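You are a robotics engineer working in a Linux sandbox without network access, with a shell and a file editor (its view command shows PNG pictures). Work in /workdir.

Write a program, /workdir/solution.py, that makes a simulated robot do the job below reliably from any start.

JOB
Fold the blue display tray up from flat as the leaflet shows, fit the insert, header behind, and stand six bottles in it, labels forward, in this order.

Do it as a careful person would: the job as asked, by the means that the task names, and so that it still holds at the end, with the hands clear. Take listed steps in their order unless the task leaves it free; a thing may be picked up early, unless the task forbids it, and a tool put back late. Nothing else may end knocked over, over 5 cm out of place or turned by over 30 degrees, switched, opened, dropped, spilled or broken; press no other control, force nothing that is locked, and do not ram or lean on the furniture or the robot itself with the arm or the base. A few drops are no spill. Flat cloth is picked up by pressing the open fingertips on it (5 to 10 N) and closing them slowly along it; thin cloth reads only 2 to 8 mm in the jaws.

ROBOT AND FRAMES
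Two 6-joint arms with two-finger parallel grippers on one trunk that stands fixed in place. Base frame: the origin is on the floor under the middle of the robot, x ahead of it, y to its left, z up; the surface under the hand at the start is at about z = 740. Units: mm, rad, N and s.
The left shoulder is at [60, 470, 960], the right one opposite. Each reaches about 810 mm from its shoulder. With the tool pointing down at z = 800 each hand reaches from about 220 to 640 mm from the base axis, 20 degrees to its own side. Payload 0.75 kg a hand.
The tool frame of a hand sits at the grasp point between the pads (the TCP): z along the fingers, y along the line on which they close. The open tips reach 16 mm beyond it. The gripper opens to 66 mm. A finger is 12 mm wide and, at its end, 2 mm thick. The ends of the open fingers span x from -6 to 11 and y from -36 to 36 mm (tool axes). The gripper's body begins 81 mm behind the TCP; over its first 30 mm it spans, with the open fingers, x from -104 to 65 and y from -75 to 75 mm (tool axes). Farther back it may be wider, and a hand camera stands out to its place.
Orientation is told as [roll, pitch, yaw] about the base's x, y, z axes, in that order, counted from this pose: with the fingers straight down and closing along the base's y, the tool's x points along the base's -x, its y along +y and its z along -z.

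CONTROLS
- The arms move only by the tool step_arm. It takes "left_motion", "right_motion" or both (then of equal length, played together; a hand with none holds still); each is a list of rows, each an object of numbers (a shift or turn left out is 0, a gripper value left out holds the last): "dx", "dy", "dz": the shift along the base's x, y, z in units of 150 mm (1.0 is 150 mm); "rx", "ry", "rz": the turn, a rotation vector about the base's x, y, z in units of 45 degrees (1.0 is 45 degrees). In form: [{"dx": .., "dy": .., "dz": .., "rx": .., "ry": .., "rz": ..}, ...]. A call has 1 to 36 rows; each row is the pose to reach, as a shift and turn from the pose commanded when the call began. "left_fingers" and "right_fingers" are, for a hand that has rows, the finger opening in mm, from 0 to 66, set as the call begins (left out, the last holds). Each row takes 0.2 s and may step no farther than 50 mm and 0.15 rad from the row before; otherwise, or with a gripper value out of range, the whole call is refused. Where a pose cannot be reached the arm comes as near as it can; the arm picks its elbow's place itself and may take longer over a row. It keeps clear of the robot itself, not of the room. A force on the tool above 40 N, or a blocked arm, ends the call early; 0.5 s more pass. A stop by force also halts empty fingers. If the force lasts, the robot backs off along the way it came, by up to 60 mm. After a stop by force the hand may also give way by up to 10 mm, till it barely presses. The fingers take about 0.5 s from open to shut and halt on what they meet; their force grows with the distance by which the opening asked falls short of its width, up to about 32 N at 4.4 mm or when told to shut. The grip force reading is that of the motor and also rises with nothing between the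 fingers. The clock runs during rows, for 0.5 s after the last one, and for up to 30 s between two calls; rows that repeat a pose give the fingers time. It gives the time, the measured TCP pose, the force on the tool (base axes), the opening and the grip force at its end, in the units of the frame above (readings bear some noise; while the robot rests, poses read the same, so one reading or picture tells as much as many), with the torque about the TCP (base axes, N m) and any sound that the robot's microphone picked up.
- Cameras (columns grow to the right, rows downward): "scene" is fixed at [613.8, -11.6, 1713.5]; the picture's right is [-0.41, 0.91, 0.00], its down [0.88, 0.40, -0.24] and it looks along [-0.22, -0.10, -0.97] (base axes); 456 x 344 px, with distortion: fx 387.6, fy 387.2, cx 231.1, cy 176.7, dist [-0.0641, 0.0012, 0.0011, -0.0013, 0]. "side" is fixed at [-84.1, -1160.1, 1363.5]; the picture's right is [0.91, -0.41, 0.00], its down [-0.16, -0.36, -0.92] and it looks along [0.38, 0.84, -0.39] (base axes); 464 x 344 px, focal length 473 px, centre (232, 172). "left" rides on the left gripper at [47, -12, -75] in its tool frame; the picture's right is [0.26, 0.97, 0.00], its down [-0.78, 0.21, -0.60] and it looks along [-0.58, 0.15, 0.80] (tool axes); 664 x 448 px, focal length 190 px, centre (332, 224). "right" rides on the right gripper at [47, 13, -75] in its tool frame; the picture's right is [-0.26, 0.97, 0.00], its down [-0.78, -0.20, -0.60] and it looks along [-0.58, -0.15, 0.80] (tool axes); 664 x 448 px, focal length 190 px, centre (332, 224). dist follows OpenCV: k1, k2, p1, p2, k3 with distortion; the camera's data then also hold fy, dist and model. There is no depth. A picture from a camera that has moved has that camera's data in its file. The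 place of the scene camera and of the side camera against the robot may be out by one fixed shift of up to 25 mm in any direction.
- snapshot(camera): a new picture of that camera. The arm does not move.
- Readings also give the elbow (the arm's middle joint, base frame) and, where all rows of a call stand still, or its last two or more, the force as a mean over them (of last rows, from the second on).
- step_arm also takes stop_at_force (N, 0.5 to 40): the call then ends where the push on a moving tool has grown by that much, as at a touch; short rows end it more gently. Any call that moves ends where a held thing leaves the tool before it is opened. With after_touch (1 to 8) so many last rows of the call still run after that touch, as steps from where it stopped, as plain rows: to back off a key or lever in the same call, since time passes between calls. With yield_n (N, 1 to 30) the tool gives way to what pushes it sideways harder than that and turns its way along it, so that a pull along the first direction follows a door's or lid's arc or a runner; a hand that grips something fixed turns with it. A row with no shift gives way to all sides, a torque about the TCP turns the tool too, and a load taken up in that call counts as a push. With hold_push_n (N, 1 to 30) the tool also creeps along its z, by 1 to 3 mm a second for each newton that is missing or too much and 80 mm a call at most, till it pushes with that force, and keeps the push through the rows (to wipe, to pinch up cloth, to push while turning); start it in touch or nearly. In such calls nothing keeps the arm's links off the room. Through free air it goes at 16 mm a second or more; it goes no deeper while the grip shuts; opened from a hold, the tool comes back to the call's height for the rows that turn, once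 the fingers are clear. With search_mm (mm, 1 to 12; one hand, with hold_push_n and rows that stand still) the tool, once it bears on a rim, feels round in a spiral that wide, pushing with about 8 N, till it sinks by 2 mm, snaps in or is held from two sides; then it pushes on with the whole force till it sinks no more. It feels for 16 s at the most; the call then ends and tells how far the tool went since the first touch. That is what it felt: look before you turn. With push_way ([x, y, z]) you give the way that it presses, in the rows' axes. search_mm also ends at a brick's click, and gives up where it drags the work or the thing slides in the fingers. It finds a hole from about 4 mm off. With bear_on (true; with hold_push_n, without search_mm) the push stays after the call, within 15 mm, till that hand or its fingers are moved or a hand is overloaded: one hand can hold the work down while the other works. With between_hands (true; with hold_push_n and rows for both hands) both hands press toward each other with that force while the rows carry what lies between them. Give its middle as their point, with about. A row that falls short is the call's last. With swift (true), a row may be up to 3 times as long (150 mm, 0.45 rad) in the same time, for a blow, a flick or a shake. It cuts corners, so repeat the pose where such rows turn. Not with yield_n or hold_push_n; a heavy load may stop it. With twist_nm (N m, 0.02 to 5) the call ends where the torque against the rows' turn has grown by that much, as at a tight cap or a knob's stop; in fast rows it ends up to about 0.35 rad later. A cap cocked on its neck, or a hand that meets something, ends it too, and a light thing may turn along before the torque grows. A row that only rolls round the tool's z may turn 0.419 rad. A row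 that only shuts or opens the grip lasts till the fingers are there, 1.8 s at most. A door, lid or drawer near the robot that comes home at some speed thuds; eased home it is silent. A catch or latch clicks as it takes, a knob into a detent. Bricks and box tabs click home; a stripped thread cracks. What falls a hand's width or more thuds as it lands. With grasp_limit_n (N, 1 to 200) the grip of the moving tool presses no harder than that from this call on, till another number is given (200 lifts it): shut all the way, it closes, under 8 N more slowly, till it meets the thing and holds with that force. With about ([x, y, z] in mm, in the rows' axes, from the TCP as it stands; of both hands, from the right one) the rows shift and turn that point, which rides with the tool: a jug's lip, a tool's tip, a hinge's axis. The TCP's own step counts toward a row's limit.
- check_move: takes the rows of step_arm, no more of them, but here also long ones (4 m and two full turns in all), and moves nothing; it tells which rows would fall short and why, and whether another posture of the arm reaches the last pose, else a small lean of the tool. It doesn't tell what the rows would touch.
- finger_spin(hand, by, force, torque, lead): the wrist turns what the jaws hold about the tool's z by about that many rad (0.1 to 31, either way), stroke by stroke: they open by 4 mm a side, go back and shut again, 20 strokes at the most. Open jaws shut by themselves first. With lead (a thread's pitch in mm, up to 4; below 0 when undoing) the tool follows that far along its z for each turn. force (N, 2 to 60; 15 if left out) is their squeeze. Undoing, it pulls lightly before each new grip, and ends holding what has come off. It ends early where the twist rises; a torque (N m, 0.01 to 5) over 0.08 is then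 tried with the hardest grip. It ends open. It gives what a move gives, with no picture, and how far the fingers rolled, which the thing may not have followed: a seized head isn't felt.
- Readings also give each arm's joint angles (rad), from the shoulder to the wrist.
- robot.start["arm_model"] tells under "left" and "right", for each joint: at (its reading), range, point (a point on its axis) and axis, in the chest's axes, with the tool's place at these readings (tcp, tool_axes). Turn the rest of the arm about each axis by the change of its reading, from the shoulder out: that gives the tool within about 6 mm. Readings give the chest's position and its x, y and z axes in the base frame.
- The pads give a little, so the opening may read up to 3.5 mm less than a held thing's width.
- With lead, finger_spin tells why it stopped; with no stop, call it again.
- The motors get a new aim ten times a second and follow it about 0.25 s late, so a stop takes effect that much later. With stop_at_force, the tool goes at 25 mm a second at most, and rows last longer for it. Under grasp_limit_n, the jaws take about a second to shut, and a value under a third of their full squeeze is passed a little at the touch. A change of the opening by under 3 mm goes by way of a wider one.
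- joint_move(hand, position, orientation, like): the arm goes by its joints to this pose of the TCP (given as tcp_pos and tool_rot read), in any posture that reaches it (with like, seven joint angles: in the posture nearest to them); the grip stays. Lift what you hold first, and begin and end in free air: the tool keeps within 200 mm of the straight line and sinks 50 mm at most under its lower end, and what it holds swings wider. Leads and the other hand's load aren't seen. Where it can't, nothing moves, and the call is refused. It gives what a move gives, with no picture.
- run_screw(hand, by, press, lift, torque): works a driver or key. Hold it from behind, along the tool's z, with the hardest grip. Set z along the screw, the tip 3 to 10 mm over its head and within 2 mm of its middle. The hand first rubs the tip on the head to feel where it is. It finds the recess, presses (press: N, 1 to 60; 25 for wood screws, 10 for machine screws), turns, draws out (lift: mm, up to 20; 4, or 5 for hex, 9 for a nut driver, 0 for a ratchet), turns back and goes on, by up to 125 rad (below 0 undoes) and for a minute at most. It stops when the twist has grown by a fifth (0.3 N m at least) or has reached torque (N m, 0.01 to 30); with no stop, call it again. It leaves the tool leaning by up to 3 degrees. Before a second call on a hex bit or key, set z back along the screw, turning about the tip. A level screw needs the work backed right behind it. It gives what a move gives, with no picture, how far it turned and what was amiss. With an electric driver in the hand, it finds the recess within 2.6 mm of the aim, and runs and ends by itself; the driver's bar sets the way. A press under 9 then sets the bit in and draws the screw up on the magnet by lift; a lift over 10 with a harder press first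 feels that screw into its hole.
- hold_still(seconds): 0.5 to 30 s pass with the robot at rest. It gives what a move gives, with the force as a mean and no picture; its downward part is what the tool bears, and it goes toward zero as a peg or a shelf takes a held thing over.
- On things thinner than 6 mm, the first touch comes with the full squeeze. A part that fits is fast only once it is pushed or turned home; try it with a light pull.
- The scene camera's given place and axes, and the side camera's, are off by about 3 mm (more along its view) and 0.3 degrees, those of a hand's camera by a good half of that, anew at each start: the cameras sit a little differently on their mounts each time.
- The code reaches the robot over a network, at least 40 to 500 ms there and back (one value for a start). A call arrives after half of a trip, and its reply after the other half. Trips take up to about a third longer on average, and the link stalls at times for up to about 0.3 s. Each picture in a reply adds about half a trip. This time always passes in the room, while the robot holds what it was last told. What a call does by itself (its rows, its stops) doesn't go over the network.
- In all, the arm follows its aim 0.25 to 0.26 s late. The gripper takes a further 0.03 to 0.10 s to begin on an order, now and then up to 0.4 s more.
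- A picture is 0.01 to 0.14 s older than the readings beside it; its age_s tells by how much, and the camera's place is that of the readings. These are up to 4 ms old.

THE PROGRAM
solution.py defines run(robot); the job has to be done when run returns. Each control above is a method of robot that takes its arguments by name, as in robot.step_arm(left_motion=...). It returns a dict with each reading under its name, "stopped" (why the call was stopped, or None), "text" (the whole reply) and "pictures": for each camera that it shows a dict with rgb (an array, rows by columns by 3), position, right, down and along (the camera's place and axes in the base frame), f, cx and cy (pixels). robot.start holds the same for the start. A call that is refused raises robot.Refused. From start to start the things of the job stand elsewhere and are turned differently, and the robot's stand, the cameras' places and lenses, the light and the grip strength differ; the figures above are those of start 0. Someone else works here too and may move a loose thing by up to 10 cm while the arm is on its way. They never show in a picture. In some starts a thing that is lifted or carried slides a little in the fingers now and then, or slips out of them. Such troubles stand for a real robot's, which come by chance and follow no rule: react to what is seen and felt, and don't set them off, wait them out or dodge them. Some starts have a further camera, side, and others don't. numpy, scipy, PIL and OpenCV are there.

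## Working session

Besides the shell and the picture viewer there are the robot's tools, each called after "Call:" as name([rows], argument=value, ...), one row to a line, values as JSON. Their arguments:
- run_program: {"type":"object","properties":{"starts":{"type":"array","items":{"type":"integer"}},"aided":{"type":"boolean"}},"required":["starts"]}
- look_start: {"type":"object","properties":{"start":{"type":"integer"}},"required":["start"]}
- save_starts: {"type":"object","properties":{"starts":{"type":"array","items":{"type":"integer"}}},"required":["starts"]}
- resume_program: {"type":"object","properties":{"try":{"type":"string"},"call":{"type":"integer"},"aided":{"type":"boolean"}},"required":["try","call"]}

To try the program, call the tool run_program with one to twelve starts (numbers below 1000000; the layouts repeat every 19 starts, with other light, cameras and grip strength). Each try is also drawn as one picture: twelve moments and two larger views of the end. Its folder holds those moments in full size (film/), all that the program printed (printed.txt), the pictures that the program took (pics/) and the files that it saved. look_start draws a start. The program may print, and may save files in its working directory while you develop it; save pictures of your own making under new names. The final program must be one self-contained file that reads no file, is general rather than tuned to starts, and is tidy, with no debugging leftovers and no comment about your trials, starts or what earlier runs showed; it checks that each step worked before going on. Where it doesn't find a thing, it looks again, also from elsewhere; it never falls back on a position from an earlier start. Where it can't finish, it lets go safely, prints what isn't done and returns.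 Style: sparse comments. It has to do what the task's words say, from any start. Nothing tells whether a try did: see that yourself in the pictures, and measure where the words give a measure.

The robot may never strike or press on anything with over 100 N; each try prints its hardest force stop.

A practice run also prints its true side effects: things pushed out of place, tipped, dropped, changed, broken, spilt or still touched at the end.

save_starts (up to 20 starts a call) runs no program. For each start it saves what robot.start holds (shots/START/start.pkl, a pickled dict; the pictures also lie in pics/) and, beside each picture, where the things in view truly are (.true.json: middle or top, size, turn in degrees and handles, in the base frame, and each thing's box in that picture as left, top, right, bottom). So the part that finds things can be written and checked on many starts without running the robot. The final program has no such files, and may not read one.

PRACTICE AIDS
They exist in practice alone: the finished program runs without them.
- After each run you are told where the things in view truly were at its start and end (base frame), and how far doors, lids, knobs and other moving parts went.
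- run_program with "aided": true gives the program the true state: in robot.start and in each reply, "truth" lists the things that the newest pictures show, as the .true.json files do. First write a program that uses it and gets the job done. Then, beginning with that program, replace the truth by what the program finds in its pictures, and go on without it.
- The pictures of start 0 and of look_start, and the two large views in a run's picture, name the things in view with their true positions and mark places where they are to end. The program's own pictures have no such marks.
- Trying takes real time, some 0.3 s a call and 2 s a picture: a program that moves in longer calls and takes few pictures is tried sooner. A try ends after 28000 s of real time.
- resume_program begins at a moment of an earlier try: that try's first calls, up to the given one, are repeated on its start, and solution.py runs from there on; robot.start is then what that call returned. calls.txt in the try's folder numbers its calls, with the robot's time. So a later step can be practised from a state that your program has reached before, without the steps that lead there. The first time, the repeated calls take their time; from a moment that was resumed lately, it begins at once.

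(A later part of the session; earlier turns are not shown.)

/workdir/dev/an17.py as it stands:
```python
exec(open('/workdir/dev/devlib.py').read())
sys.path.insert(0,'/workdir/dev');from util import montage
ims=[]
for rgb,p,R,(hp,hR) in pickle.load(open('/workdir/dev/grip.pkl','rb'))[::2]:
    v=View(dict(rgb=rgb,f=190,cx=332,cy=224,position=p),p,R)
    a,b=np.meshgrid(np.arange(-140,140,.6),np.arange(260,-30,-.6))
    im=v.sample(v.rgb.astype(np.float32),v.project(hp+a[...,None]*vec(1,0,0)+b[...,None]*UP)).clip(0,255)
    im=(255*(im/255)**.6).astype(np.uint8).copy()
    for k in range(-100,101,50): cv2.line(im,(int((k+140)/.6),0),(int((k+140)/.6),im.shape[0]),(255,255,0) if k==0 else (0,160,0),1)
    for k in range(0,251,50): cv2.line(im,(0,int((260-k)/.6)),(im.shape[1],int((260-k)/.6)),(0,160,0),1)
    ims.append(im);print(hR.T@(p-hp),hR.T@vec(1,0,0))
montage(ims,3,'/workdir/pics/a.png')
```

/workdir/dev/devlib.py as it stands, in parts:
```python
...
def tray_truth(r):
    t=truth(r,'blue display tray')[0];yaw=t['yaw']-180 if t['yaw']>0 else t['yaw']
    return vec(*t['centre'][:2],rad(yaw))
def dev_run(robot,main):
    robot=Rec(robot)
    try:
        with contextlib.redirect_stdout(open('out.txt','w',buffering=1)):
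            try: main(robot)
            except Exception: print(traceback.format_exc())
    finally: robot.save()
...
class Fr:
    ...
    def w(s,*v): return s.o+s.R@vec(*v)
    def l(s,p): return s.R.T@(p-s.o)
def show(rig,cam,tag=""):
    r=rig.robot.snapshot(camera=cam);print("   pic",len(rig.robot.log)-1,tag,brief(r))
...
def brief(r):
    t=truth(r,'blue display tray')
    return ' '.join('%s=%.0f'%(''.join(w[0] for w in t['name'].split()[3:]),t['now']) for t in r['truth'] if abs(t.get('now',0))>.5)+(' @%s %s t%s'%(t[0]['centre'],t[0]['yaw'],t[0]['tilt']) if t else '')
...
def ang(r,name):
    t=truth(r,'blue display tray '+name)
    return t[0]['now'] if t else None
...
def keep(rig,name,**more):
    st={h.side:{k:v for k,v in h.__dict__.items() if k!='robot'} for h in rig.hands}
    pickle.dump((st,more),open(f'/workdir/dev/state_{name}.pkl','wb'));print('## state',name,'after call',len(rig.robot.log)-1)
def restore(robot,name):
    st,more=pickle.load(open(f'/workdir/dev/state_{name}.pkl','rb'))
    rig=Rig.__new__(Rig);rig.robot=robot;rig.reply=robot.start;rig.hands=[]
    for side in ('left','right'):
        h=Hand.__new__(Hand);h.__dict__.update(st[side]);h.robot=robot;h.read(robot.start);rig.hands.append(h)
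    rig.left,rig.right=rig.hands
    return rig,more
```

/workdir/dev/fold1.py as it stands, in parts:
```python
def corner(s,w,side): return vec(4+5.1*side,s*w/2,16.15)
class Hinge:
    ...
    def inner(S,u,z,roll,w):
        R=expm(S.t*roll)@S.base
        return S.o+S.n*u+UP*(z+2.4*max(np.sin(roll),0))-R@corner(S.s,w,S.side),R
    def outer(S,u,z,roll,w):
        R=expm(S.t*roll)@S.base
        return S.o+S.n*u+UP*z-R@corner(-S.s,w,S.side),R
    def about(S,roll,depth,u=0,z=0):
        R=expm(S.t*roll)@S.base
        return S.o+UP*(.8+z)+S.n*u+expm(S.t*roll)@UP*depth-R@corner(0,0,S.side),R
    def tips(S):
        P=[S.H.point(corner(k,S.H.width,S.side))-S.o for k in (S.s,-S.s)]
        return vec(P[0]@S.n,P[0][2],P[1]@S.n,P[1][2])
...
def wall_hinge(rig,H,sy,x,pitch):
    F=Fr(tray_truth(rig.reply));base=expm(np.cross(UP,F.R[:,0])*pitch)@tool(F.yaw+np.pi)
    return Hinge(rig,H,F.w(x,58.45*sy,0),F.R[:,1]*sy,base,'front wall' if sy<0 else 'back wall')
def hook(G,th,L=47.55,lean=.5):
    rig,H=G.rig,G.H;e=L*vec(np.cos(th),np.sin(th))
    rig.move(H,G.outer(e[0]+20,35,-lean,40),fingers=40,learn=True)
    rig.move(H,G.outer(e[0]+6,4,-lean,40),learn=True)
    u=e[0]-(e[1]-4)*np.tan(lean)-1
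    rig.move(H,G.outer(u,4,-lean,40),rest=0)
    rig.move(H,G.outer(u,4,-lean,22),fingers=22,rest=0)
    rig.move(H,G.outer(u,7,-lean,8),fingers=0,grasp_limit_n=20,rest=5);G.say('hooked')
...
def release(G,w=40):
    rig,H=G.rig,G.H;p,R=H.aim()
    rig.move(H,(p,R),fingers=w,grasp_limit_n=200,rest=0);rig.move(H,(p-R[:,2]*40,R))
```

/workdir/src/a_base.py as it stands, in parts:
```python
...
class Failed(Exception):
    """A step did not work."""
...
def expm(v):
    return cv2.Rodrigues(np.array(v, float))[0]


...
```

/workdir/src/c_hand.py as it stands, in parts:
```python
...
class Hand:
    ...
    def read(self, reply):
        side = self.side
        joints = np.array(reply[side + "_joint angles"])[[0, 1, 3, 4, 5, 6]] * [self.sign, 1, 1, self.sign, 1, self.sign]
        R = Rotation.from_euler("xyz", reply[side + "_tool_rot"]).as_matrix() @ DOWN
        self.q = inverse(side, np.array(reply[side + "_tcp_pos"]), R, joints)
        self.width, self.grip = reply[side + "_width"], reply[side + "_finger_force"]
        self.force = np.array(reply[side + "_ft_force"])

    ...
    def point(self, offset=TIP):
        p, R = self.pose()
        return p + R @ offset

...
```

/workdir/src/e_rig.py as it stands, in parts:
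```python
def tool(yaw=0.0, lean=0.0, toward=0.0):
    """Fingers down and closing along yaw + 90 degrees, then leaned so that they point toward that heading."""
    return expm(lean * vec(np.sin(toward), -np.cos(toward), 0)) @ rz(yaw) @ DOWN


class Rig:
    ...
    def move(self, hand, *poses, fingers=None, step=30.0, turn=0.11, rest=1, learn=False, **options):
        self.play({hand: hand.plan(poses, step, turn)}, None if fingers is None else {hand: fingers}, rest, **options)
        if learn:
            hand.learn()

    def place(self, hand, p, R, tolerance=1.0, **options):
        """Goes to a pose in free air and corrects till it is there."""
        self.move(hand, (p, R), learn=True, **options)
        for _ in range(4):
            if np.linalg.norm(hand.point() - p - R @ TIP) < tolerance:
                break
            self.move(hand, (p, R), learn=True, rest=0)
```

Call:
resume_program(try="019_start3", call=11, aided=true)

```text
start 3: the program ran to its end; ended at 42 s after 13 calls; force stops 0; side effects: none; picture: runs/026_start3/film.png
truly, at the start (base frame, mm): blue display tray middle [487.0, -71.0, 741.0], turned -87.0 degrees; white display insert middle [516.0, -433.0, 802.0], turned 2.0 degrees; syrup bottle middle [324.0, 217.0, 788.0], turned -32.0 degrees; syrup bottle middle [388.0, 225.0, 788.0], turned -173.0 degrees; syrup bottle middle [580.0, 168.0, 788.0], turned -96.0 degrees; syrup bottle middle [357.0, 319.0, 788.0], turned 163.0 degrees; syrup bottle middle [515.0, 201.0, 788.0], turned -149.0 degrees; syrup bottle middle [532.0, 288.0, 788.0], turned 38.0 degrees; blue display tray front wall middle [404.0, -74.0, 741.0], turned to -0.0 degrees (shut 90.0, open 0.0); blue display tray left front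 ear middle [401.0, 39.0, 741.0], turned to -0.0 degrees (shut 90.0, open 0.0); blue display tray right front ear middle [411.0, -188.0, 741.0], turned to 0.0 degrees (shut 90.0, open 0.0); blue display tray left inner wall middle [479.0, 95.0, 741.0], turned to -0.0 degrees (shut 90.0, open 0.0); blue display tray left outer wall middle [481.0, 44.0, 741.0], turned to 0.0 degrees (shut 90.0, open 0.0); blue display tray left wall top middle [480.0, 70.0, 741.0], turned to -0.0 degrees (shut 90.0, open 0.0); blue display tray right outer wall middle [492.0, -185.0, 741.0], turned to 0.0 degrees (shut 90.0, open 0.0); blue display tray right wall top middle [493.0, -211.0, 741.0], turned to -0.0 degrees (shut 90.0, open 0.0)
truly, at the end (base frame, mm): blue display tray middle [404.0, -94.0, 741.0], turned -92.0 degrees; white display insert middle [516.0, -433.0, 802.0], turned 2.0 degrees; syrup bottle middle [324.0, 217.0, 788.0], turned -32.0 degrees; syrup bottle middle [388.0, 225.0, 788.0], turned -173.0 degrees; syrup bottle middle [580.0, 168.0, 788.0], turned -96.0 degrees; syrup bottle middle [357.0, 319.0, 788.0], turned 163.0 degrees; syrup bottle middle [515.0, 201.0, 788.0], turned -149.0 degrees; syrup bottle middle [532.0, 288.0, 788.0], turned 38.0 degrees; blue display tray front wall middle [322.0, -92.0, 741.0], turned to 0.5 degrees (shut 90.0, open 0.0); blue display tray left outer wall middle [407.0, 20.0, 741.0], turned to 0.2 degrees (shut 90.0, open 0.0); blue display tray left front ear middle [327.0, 22.0, 741.0], turned to 0.6 degrees (shut 90.0, open 0.0); blue display tray back wall middle [486.0, -96.0, 741.0], turned to 0.3 degrees (shut 90.0, open 0.0); blue display tray left wall top middle [408.0, 46.0, 741.0], turned to -0.1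 degrees (shut 90.0, open 0.0); blue display tray right outer wall middle [401.0, -209.0, 741.0], turned to 0.1 degrees (shut 90.0, open 0.0); blue display tray left back ear middle [488.0, 17.0, 741.0], turned to 0.5 degrees (shut 90.0, open 0.0); blue display tray right front ear middle [321.0, -206.0, 741.0], turned to 0.0 degrees (shut 90.0, open 0.0)
truly, parts that move: blue display tray front wall turns from 90 (shut) to 0 (open) degrees: -0 at the start, -0 to 0.5 on the way, 0.5 at the end; blue display tray left front ear turns from 90 (shut) to 0 (open) degrees: -0 at the start, -0 to 0.6 on the way, 0.6 at the end; blue display tray right front ear turns from 90 (shut) to 0 (open) degrees: 0 at the start, 0 to 0 on the way, 0 at the end; blue display tray left inner wall turns from 90 (shut) to 0 (open) degrees: -0 at the start, -0 to -0 on the way, -0 at the end; blue display tray left outer wall turns from 90 (shut) to 0 (open) degrees: 0 at the start, 0 to 0.2 on the way, 0.2 at the end; blue display tray left wall top turns from 90 (shut) to 0 (open) degrees: -0 at the start, -0.1 to -0 on the way, -0.1 at the end; blue display tray right outer wall turns from 90 (shut) to 0 (open) degrees: 0 at the start, 0 to 0.1 on the way, 0.1 at the end; blue display tray right wall top turns from 90 (shut) to 0 (open) degrees: -0 at the start, -0 to -0 on the way, 0 at the end
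```

```bash
cd /workdir; W=130 ./o; python3 dev/an17.py
```

```text
== /workdir/runs/026_start3
[  8.5 310.2 -83.7] [-1. -0. -0.]
[-309.5    9.3  -85.2] [ 0. -1.  0.]
[  -8.7 -310.6  -90.8] [ 1.  0. -0.]
```

View /workdir/pics/a.png

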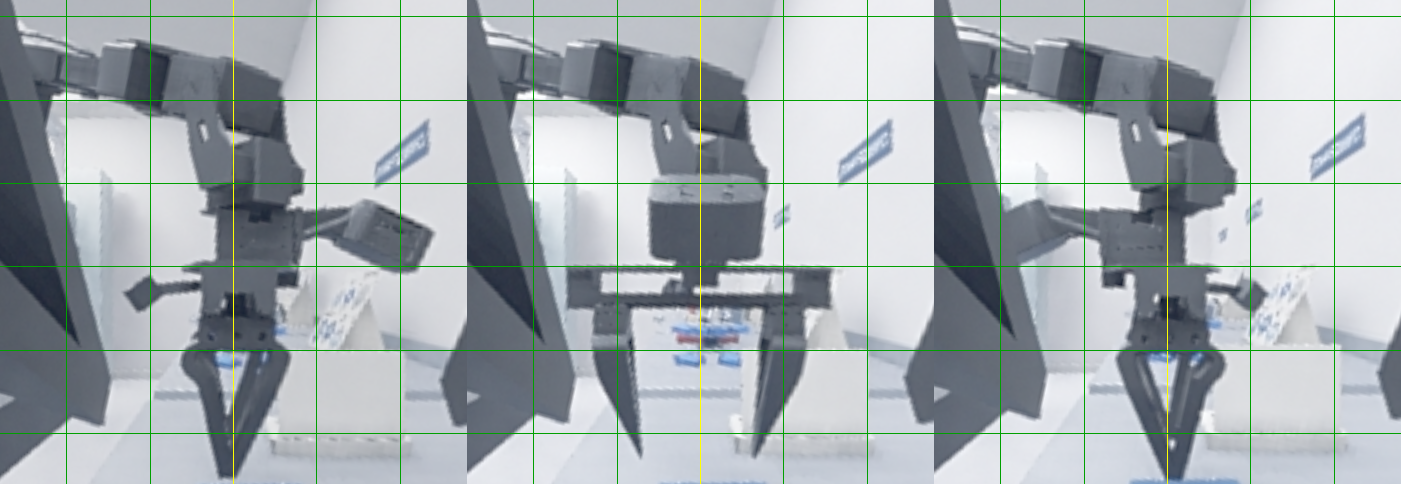

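```bash
cd /workdir; cat >> dev/fold1.py <<'E'
def lift2(G,L,top=.62,hold=0):
    rig,H=G.rig,G.H;a=66-L-2.5
    def at(roll,w,z=1.8): return G.inner(-a,z,roll,w)
    def span(r): return a*np.cos(r)+np.sqrt(L*L-(a*np.sin(r))**2)-a-L
    rig.move(H,at(-.028,66,15),fingers=66,learn=True,grasp_limit_n=200)
    for k in range(5):
        rig.place(H,*at(-.028,66,5));H.contact=corner(G.s,66,G.side);H.push=vec(0,0,-14)
        rig.move(H,at(-.028,66),rest=0)
        rig.move(H,at(-.028,64),fingers=55,grasp_limit_n=10,rest=4);w=H.width;log=[G.ang(),w,H.grip]
        H.push=vec(0,0,-24);rig.move(H,at(.02,w),grasp_limit_n=17,rest=1);log+=['|',G.ang(),H.width,H.grip];w=H.width
        rig.move(H,*[at(r,w+span(r)) for r in (.1,.2,.3)],turn=.05);r=.3;log+=['|',G.ang(),H.width,H.grip]
        ok=H.grip>2.5
        if ok:
            H.push=vec(0,0,-20)
            rig.move(H,*[at(r,w+span(r)) for r in np.linspace(.3,top,4)[1:]],turn=.05,fingers=48,grasp_limit_n=14,rest=1+hold);r=top;log+=['|',G.ang(),H.width,H.grip]
        H.push=vec(0,0,0);rig.move(H,at(r,H.width,3),rest=0);rig.move(H,at(r,66,9),at(r,66,40),fingers=66,grasp_limit_n=200,rest=0)
        print('lift',log,'left',G.ang())
        if ok: return True
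        rig.move(H,at(0,66,20))
    raise Failed('lift')
def long_wall(rig,H,sy,pitch):
    G=wall_hinge(rig,H,sy,60,.25);rig.move(H,G.inner(-16,80,0,66),fingers=66);lift2(G,47.55,hold=10);show(rig,'left')
    G=wall_hinge(rig,H,sy,65,pitch);rig.move(H,G.inner(-16,60,0,66));hook(G,rad(G.ang()))
    u=G.tips()[2]-22;d=33
    rig.move(H,*[G.about(r,d,u) for r in np.linspace(-.5,.9,8)],turn=.09,grasp_limit_n=200,fingers=0,rest=20);G.say('bent')
    rig.move(H,*[G.about(r,d,u) for r in np.linspace(.9,0,4)]);release(G);G.say('rest')
def hold(rig,H,F,end):
    R=tool(F.yaw if end>0 else F.yaw+np.pi,.6,F.yaw if end>0 else F.yaw+np.pi)
    c=corner(0,0,np.sign(-R[2,0]));at=lambda z,roll=0:(F.w(-55*end,0,z)-expm(F.R[:,0]*roll)@R@c,expm(F.R[:,0]*roll)@R)
    rig.move(H,at(90),fingers=60,grasp_limit_n=200);rig.move(H,at(8),learn=True);H.contact=c;H.push=vec(0,0,-18);roll=0
    for k in range(3):
        rig.move(H,at(1.8,roll));P=[F.l(H.point(c+vec(0,s*30,0))) for s in (1,-1)];err=(P[0][2]-P[1][2])/(P[0][1]-P[1][1])
        if abs(err)<.004: break
        roll-=1.3*err
    print('hold',k,P)
def unhold(rig,H):
    H.push=vec(0,0,0);p,R=H.aim();rig.move(H,(p+UP*8,R),(p+UP*90,R))
def ear(rig,H,F,end,sy,top=147):
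    R=tool(F.yaw+np.pi/2,.15,F.yaw+(np.pi if end>0 else 0))
    def at(deg,z=16,off=0):
        a=rad(deg);d=vec(np.cos(a)*end,-sy*np.sin(a),0);m=vec(-np.sin(a)*end,-sy*np.cos(a),0)
        return F.w(*(vec(88.6*end,58.45*sy,z)+40*d-(9.5*abs(m).sum()+off)*m))-R@TIP,R
    name=('right' if end>0 else 'left')+(' front' if sy<0 else ' back');wall=name.split()[1]+' wall';name+=' ear';log=[]
    rig.move(H,at(0,70,14),fingers=0,grasp_limit_n=200,learn=True);rig.move(H,at(0,16,14),rest=0)
    for seq,rest in (((0,15,30,45),0),((60,75,90),0),((105,120,135,top),20),((130,110,90,70),0)):
        rig.move(H,*[at(a) for a in seq],rest=rest);log.append((ang(rig.reply,name),ang(rig.reply,wall)))
    rig.move(H,at(70,70));print(name,log,brief(rig.reply))
def end_wall(rig,H,F,end):
    name='right' if end>0 else 'left'
    G=Hinge(rig,H,F.w(140.4*end,0,0),F.R[:,0]*end,tool(F.yaw+np.pi/2,.1,F.yaw+np.pi/2),name+' inner wall')
    def say(t): print(t,G.tips()+vec(140.4,0,140.4,0),H.width,H.grip,'F',(F.R.T@H.force)[::2],[ang(rig.reply,name+k) for k in (' outer wall',' wall top',' inner wall')],[ang(rig.reply,k) for k in (name+' front ear',name+' back ear','front wall','back wall')])
    rig.move(H,G.inner(-16,70,0,66),fingers=66);lift2(G,48.7,.55,10);say('lifted')
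    G.base=tool(F.yaw+np.pi/2)
    def I(x,z,l,w): return G.inner(x-140.4,z,-l,w)
    def O(x,z,l,w): return G.outer(x-140.4,z,-l,w)
    rig.move(H,I(200,45,.3,0),I(200,25,.75,0),fingers=0,learn=True);rig.place(H,*I(196,5,.75,0))
    rig.move(H,I(181,5,.75,0),I(166,30,.75,0),step=10);say('a')
    rig.move(H,I(145,50,.75,0),I(120,63,.75,0),step=10);say('b');show(rig,rig.hands[end<0].side)
    rig.move(H,I(120,63,.75,20),fingers=20,rest=0);rig.move(H,I(110,65,.75,40),fingers=40,rest=0)
    rig.move(H,I(97,66,.75,40),I(80,63,.75,40),step=10);say('c')
    rig.move(H,O(93,31,.75,40),step=10);say('d')
    rig.move(H,O(92.5,30,.5,40),O(92.5,26,.2,40),turn=.07);say('e');show(rig,rig.hands[end<0].side)
    rig.move(H,O(92.5,20,0,32),fingers=32,turn=.07);say('f')
    rig.move(H,O(92.5,16,0,20),fingers=20);say('g')
    rig.move(H,O(92,14,0,7),fingers=0,rest=4);say('h');show(rig,rig.hands[end<0].side)
    rig.move(H,O(100,14,0,25),fingers=25,rest=0);rig.move(H,O(100,80,0,25));say('done')
E
cat > solution.py <<'E'
exec(open('/workdir/dev/devlib.py').read());exec(open('/workdir/dev/fold1.py').read())
def run(robot): dev_run(robot,main)
def main(robot):
    rig,m=restore(robot,'a');Lh,H=rig.hands;pose=m['pose']
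    rig.move(Lh,(vec(390,150,960),tool(-np.pi/2,.5,-np.pi/2)));show(rig,'left')
    long_wall(rig,H,1,.45);show(rig,'left')
    long_wall(rig,H,-1,.2);rig.move(H,(vec(400,-250,900),tool(0)));show(rig,'left');keep(rig,'d')
    F=Fr(tray_truth(rig.reply));hold(rig,Lh,F,1)
    ear(rig,H,F,1,-1);ear(rig,H,F,1,1);show(rig,'left');keep(rig,'e')
    F=Fr(tray_truth(rig.reply));end_wall(rig,H,F,1);unhold(rig,Lh);show(rig,'right')
E
```

```text
(no output)
```

Call:
resume_program(try="019_start3", call=11, aided=true)

```text
start 3: the program ran to its end; ended at 81 s after 53 calls; force stops 0; side effects: none; picture: runs/027_start3/film.png
truly, at the start (base frame, mm): blue display tray middle [487.0, -71.0, 741.0], turned -87.0 degrees; white display insert middle [516.0, -433.0, 802.0], turned 2.0 degrees; syrup bottle middle [324.0, 217.0, 788.0], turned -32.0 degrees; syrup bottle middle [388.0, 225.0, 788.0], turned -173.0 degrees; syrup bottle middle [580.0, 168.0, 788.0], turned -96.0 degrees; syrup bottle middle [357.0, 319.0, 788.0], turned 163.0 degrees; syrup bottle middle [515.0, 201.0, 788.0], turned -149.0 degrees; syrup bottle middle [532.0, 288.0, 788.0], turned 38.0 degrees; blue display tray front wall middle [404.0, -74.0, 741.0], turned to -0.0 degrees (shut 90.0, open 0.0); blue display tray left front ear middle [401.0, 39.0, 741.0], turned to -0.0 degrees (shut 90.0, open 0.0); blue display tray right front ear middle [411.0, -188.0, 741.0], turned to 0.0 degrees (shut 90.0, open 0.0); blue display tray left inner wall middle [479.0, 95.0, 741.0], turned to -0.0 degrees (shut 90.0, open 0.0); blue display tray left outer wall middle [481.0, 44.0, 741.0], turned to 0.0 degrees (shut 90.0, open 0.0); blue display tray left wall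 top middle [480.0, 70.0, 741.0], turned to -0.0 degrees (shut 90.0, open 0.0); blue display tray right outer wall middle [492.0, -185.0, 741.0], turned to 0.0 degrees (shut 90.0, open 0.0); blue display tray right wall top middle [493.0, -211.0, 741.0], turned to -0.0 degrees (shut 90.0, open 0.0)
truly, at the end (base frame, mm): blue display tray middle [395.0, -97.0, 741.0], turned -95.0 degrees; white display insert middle [516.0, -433.0, 802.0], turned 2.0 degrees; syrup bottle middle [324.0, 217.0, 788.0], turned -32.0 degrees; syrup bottle middle [388.0, 225.0, 788.0], turned -173.0 degrees; syrup bottle middle [580.0, 168.0, 788.0], turned -96.0 degrees; syrup bottle middle [357.0, 319.0, 788.0], turned 163.0 degrees; syrup bottle middle [515.0, 201.0, 788.0], turned -149.0 degrees; syrup bottle middle [532.0, 288.0, 788.0], turned 38.0 degrees; blue display tray back wall middle [477.0, -104.0, 741.0], turned to 1.2 degrees (shut 90.0, open 0.0); blue display tray right back ear middle [466.0, -217.0, 741.0], turned to 0.1 degrees (shut 90.0, open 0.0); blue display tray right outer wall middle [385.0, -211.0, 741.0], turned to 0.1 degrees (shut 90.0, open 0.0); blue display tray right wall top middle [383.0, -236.0, 741.0], turned to 0.0 degrees (shut 90.0, open 0.0); blue display tray right inner wall middle [381.0, -262.0, 741.0], turned to 0.0 degrees (shut 90.0, open 0.0); blue display tray left back ear middle [485.0, 10.0, 742.0], turned to 0.5 degrees (shut 90.0, open 0.0); blue display tray right front ear middle [305.0, -203.0, 741.0], turned to 0.0 degrees (shut 90.0, open 0.0); blue display tray front wall middle [313.0, -90.0, 741.0], turned to 0.5 degrees (shut 90.0, open 0.0)
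truly, parts that move: blue display tray front wall turns from 90 (shut) to 0 (open) degrees: -0 at the start, -0 to 0.5 on the way, 0.5 at the end; blue display tray left front ear turns from 90 (shut) to 0 (open) degrees: -0 at the start, -0 to -0 on the way, -0 at the end; blue display tray right front ear turns from 90 (shut) to 0 (open) degrees: 0 at the start, 0 to 0 on the way, 0 at the end; blue display tray left inner wall turns from 90 (shut) to 0 (open) degrees: -0 at the start, -0 to -0 on the way, -0 at the end; blue display tray left outer wall turns from 90 (shut) to 0 (open) degrees: 0 at the start, 0 to 0.2 on the way, 0.2 at the end; blue display tray left wall top turns from 90 (shut) to 0 (open) degrees: -0 at the start, -0 to -0 on the way, -0 at the end; blue display tray right outer wall turns from 90 (shut) to 0 (open) degrees: 0 at the start, 0 to 0.1 on the way, 0.1 at the end; blue display tray right wall top turns from 90 (shut) to 0 (open) degrees: -0 at the start, -0 to -0 on the way, 0 at the end
```

```bash
cd /workdir; W=190 ./o
```

```text
== /workdir/runs/027_start3
   pic 2   @[404.0, -94.0, 741.0] -92.0 t0
lift [0.1, 64.1, 9.9, '|', 3.4, 63.8, 14.8, '|', 0.1, 54.2, 0.1] left 0.1
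lift [0.0, 59.0, 9.4, '|', 3.3, 59.0, 12.7, '|', 0.1, 53.8, 0.0] left 0.1
lift [0.1, 55.2, 1.0, '|', 1.6, 55.4, 1.0, '|', 1.4, 53.9, 0.1] left 1.3
lift [1.3, 55.8, 3.4, '|', 1.3, 54.6, 0.0, '|', 1.3, 53.3, 0.0] left 1.2
lift [1.2, 55.8, 3.7, '|', 1.2, 54.6, 0.1, '|', 1.2, 53.4, 0.0] left 1.2
Traceback (most recent call last):
  File "<string>", line 28, in dev_run
  File "solution.py", line 6, in main
    long_wall(rig,H,1,.45);show(rig,'left')
    ~~~~~~~~~^^^^^^^^^^^^^
  File "<string>", line 91, in long_wall
  File "<string>", line 89, in lift2
<run_path>.Failed: lift
```

```bash
cd /workdir; ls; wc -l src/* dev/*.py; cat src/a_base.py src/b_cam.py
```

```text
dev
geo.py
o
pics
runs
sheet
shots
solution.py
src
start0
summ.py
  121 src/a_base.py
  116 src/b_cam.py
  116 src/c_hand.py
   75 src/d_tray.py
   50 src/e_rig.py
   14 dev/an1.py
   12 dev/an10.py
   38 dev/an11.py
   17 dev/an12.py
    5 dev/an13.py
   27 dev/an14.py
   19 dev/an15.py
   12 dev/an16.py
   12 dev/an17.py
   21 dev/an2.py
   24 dev/an3.py
   48 dev/an4.py
   22 dev/an5.py
   31 dev/an6.py
   13 dev/an7.py
   17 dev/an8.py
   25 dev/an9.py
   90 dev/devlib.py
  135 dev/fold1.py
   31 dev/kin.py
   32 dev/lib0.py
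   16 dev/t1.py
   15 dev/util.py
   56 dev/vis0.py
 1210 total
import numpy as np
import cv2
from scipy.ndimage import map_coordinates
from scipy.optimize import least_squares
from scipy.spatial.transform import Rotation

TABLE = 740.0
CARD = 1.6
UP = np.array([0.0, 0.0, 1.0])
DOWN = np.diag([-1.0, 1.0, -1.0])
rad = np.radians


class Failed(Exception):
    """A step did not work."""


def rx(a):
    c, s = np.cos(a), np.sin(a)
    return np.array([[1, 0, 0], [0, c, -s], [0, s, c]])


def ry(a):
    c, s = np.cos(a), np.sin(a)
    return np.array([[c, 0, s], [0, 1, 0], [-s, 0, c]])


def rz(a):
    c, s = np.cos(a), np.sin(a)
    return np.array([[c, -s, 0], [s, c, 0], [0, 0, 1]])


def expm(v):
    return cv2.Rodrigues(np.array(v, float))[0]


def logm(R):
    return Rotation.from_matrix(R).as_rotvec()


def vec(*v):
    return np.array(v, float)


def unit(v):
    return np.asarray(v, float) / np.linalg.norm(v)


def wrap(a):
    return (a + np.pi) % (2 * np.pi) - np.pi


def jacobian(f, x, steps):
    f0 = f(x)
    return f0, np.array([(f(x + d) - f0) / h for d, h in zip(np.diag(steps), steps)]).T


# ---------------------------------------------------------------- kinematics

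SHOULDER = {"left": vec(60, 470, 960), "right": vec(60, -470, 960)}
UPPER, FORE, HAND = vec(60, 0, 300), 300.0, 199.8
Q_LOW = vec(-3.0, -1.75, 0.33, -2.95, -1.75, -2.95)
Q_HIGH = vec(3.0, 1.19, 3.0, 2.95, 2.12, 2.95)
TIP = vec(4.0, 0.0, 16.0)


def chain(side, q):
    """Elbow, wrist and tool rotation."""
    base = rz(q[0])
    elbow = SHOULDER[side] + base @ ry(q[1]) @ UPPER
    fore = base @ ry(q[1] + q[2])
    return elbow, elbow + fore[:, 2] * FORE, fore @ rz(q[3]) @ ry(q[4]) @ rz(q[5])


def forward(side, q):
    _, wrist, R = chain(side, q)
    return wrist + R[:, 2] * HAND, R


def inverse(side, p, R, near=None):
    w = p - R[:, 2] * HAND - SHOULDER[side]
    upper, bend = np.linalg.norm(UPPER), np.arctan2(UPPER[0], UPPER[2])
    e = np.arccos(np.clip((w @ w - upper ** 2 - FORE ** 2) / (2 * upper * FORE), -1, 1))
    q0 = np.arctan2(w[1], w[0])
    q1 = np.arctan2(np.hypot(w[0], w[1]), w[2]) - np.arctan2(FORE * np.sin(e), upper + FORE * np.cos(e)) - bend
    M = (rz(q0) @ ry(q1 + e + bend)).T @ R
    q = vec(q0, q1, e + bend, np.arctan2(M[1, 2], M[0, 2]), np.arccos(np.clip(M[2, 2], -1, 1)),
            np.arctan2(M[2, 1], -M[2, 0]))
    if near is not None:
        other = vec(*q[:3], wrap(q[3] + np.pi), -q[4], wrap(q[5] + np.pi))
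        if np.abs(other - near)[3:5].sum() < np.abs(q - near)[3:5].sum():
            return other
    return q


def in_range(q, margin=0.0):
    return bool(np.all(q > Q_LOW + margin) and np.all(q < Q_HIGH - margin))


def gravity(side, q):
    """Rough torques of the arm's own weight on shoulder, elbow, roll and pitch joints (N m)."""
    elbow, wrist, R = chain(side, q)
    across, fore = rz(q[0])[:, 1], (wrist - elbow) / FORE
    pitch = (rz(q[0]) @ ry(q[1] + q[2]) @ rz(q[3]))[:, 1]
    hand = wrist + R[:, 2] * 90
    arms = [0.4 * (elbow - SHOULDER[side]) + 0.9 * ((elbow + wrist) / 2 + hand - 2 * SHOULDER[side]),
            0.9 * ((wrist - elbow) / 2 + hand - elbow), 0.9 * (hand - wrist), 0.9 * (hand - wrist)]
    return vec(*[0.00981 * (a[0] * ax[1] - a[1] * ax[0]) for a, ax in zip(arms, (across, across, fore, pitch))])


# joint zeros, sag under the arm's weight, tool offset, base offset
CAL_SD = np.r_[[0.015] * 3, [0.05] * 3, [0.003, 0.004, 0.015, 0.015], [1.5] * 3, [0.02] * 3, [2.5] * 3, [0.004] * 3]


def actual(side, q, cal):
    """Where the tool really is when the joints read q."""
    q = q + cal[:6]
    q[1:5] += cal[6:10] * gravity(side, q)
    p, R = forward(side, q)
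    tilt = expm(cal[19:22])
    return SHOULDER[side] + tilt @ (p + R @ cal[10:13] - SHOULDER[side]) + cal[16:19], tilt @ R @ expm(cal[13:16])


# ---------------------------------------------------------------- cameras

def nominal_mount(side):
    s = 1 if side == "right" else -1
    u, _, v = np.linalg.svd(np.array([[-0.256 * s, 0.9667, 0], [-0.7755, -0.2055 * s, -0.597],
                                      [-0.5771, -0.1528 * s, 0.8023]]).T)
    return vec(47.2, 12.5 * s, -75), u @ v


class View:
    """A picture with its camera's pose."""

    def __init__(self, pic, p=None, R=None):
        self.rgb = np.asarray(pic["rgb"])
        self.f, self.c = vec(pic["f"], pic.get("fy", pic["f"])), vec(pic["cx"] - 0.5, pic["cy"] - 0.5)
        self.dist = pic.get("dist")
        self.p = np.array(pic["position"], float) if p is None else p
        self.R = np.column_stack([pic["right"], pic["down"], pic["along"]]) if R is None else R
        self.soft = cv2.GaussianBlur(self.rgb.astype(np.float32), (0, 0), 0.6)
        self.h, self.w = self.rgb.shape[:2]
        self.free = np.ones((self.h, self.w), np.float32)

    def project(self, X, p=None, R=None):
        Y = (X - (self.p if p is None else p)) @ (self.R if R is None else R)
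        u = Y[..., :2] / np.maximum(Y[..., 2:], 1e-3)
        if self.dist is not None:
            r = np.minimum((u * u).sum(-1, keepdims=True), 2.0)
            u = u * (1 + r * (self.dist[0] + r * self.dist[1]))
        return u * self.f + self.c

    def rays(self, u):
        v = d = (np.asarray(u, float) - self.c) / self.f
        if self.dist is not None:
            for _ in range(4):
                r = (v * v).sum(-1, keepdims=True)
                v = d / (1 + r * (self.dist[0] + r * self.dist[1]))
        return np.concatenate([v, np.ones_like(v[..., :1])], -1) @ self.R.T

    def on_plane(self, u, z):
        d = self.rays(u)
        return self.p + d * (z - self.p[2]) / np.minimum(d[..., 2:], -1e-6)

    def sample(self, image, u, order=1):
        u = np.clip(u, -10, 5000)
        if image.ndim == 3:
            return np.stack([self.sample(image[..., k], u, order) for k in range(image.shape[2])], -1)
        return map_coordinates(image, [u[..., 1], u[..., 0]], order=order, cval=0)

    def blueness(self):
        return (self.soft[..., 2] - self.soft[..., 0]) / (self.soft[..., 2] + self.soft[..., 0] + 20)


def peak(score, strength):
    """Sub-sample place of each row's best score."""
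    k = np.clip(score.argmax(1), 1, score.shape[1] - 2)
    i = np.arange(len(k))
    a, b, c = strength[i, k - 1], strength[i, k], strength[i, k + 1]
    return k + np.clip(0.5 * (a - c) / np.minimum(a - 2 * b + c, -1e-3), -1, 1)


def robust_fit(residual, x, steps, prior_sd, scale, sd=1.0, rounds=4):
    """Gauss-Newton with Cauchy weights and a prior at zero; gives x, residuals, information."""
    for _ in range(rounds):
        r, J = jacobian(residual, x, steps)
        w = 1 / (1 + (r / scale) ** 2) / sd ** 2
        info = J.T @ (J * w[:, None])
        x = x - np.linalg.solve(info + np.diag(prior_sd ** -2.0), J.T @ (w * r) + x / prior_sd ** 2)
    return x, residual(x), info


def fit_mount(pic, side, width):
    """The camera's place on its hand, from the outline of the fingers in its picture."""
    p0, R0 = nominal_mount(side)
    view = View(pic, p0, R0)
    corners = np.array([[9.2, 0, 16.15], [-1.05, 0, 16.15], [-25.2, 6.3, -55], [21, 25, -42]])
    kind = np.repeat([0, 1, 2], [4, 20, 14])
    part = np.r_[np.linspace(0.25, 0.75, 4), np.linspace(0.05, 0.75, 20), np.linspace(0.04, 0.6, 14)]
    a, b = corners[[0, 1, 0]][kind], corners[[1, 2, 3]][kind]
    X, T = a + (b - a) * part[:, None] + [0, width / 2, 0], (b - a) * 0.01
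    X, T = np.vstack([X, X * [1, -1, 1]]), np.vstack([T, T * [1, -1, 1]])
    outward = np.r_[np.where(kind == 2, 1, -1), np.where(kind == 2, -1, 1)]
    x = np.zeros(6)

    def seen(x, X):
        return view.project(X, p0 + x[:3], expm(x[3:]) @ R0)

    for reach in (12, 7, 3, 2):
        u = seen(x, X)
        t = seen(x, X + T) - u
        n = np.c_[t[:, 1], -t[:, 0]] * (outward / np.linalg.norm(t, axis=1))[:, None]
        s = np.arange(-reach - 3, reach + 3.1, 0.25)
        v = view.sample(view.soft[..., 2], u[:, None] + n[:, None] * s[:, None])
        rise = v[:, 14:-10] - v[:, 10:-14]
        score = rise * (v[:, :-24] < 0.62 * v[:, 24:])
        ok = score.max(1) > 8
        goal = u + n * (0.25 * peak(score, rise) - reach)[:, None]
        x, _, _ = robust_fit(lambda x: ((seen(x, X) - goal) * n).sum(1)[ok], x, [0.01] * 3 + [1e-5] * 3,
                             vec(2, 2, 2.5, 0.003, 0.003, 0.003), reach / 4, 0.6)
    return p0 + x[:3], expm(x[3:]) @ R0


def finger_mask(view, mount, width):
    """1 where the hand's own fingers do not cover the picture."""
    free = np.ones((view.h, view.w), np.uint8)
    tip = [[9.2, 0, 16.2], [-1.1, 0, 16.2]]
    bars = (tip + [[-25.5, 6.3, -55], [-25.5, 27, -55], [-17, 6, -55], [0, 0, 0]],
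            tip + [[21, 25, -42], [22, 4, -42], [15, 4, -45], [0, 0, 0]],
            [[x, y, z] for y in (4.5, 26) for x, z in ((21, -41), (26.5, -46), (28, -53), (25, -64), (14, -48), (14, -64))],
            [[x, y, z] for y in (5, 26) for x, z in ((-26, -54), (25, -59), (25, -80), (-5, -80), (-26, -66))])
    for bar in bars:
        for s in (1, -1):
            u = view.project((np.array(bar) + [0, width / 2, 0]) * [1, s, 1], *mount)
            cv2.fillConvexPoly(free, cv2.convexHull(np.clip(u, -3000, 3000).astype(np.int32)), 0)
    return cv2.erode(free, np.ones((5, 5), np.uint8)).astype(np.float32)
```

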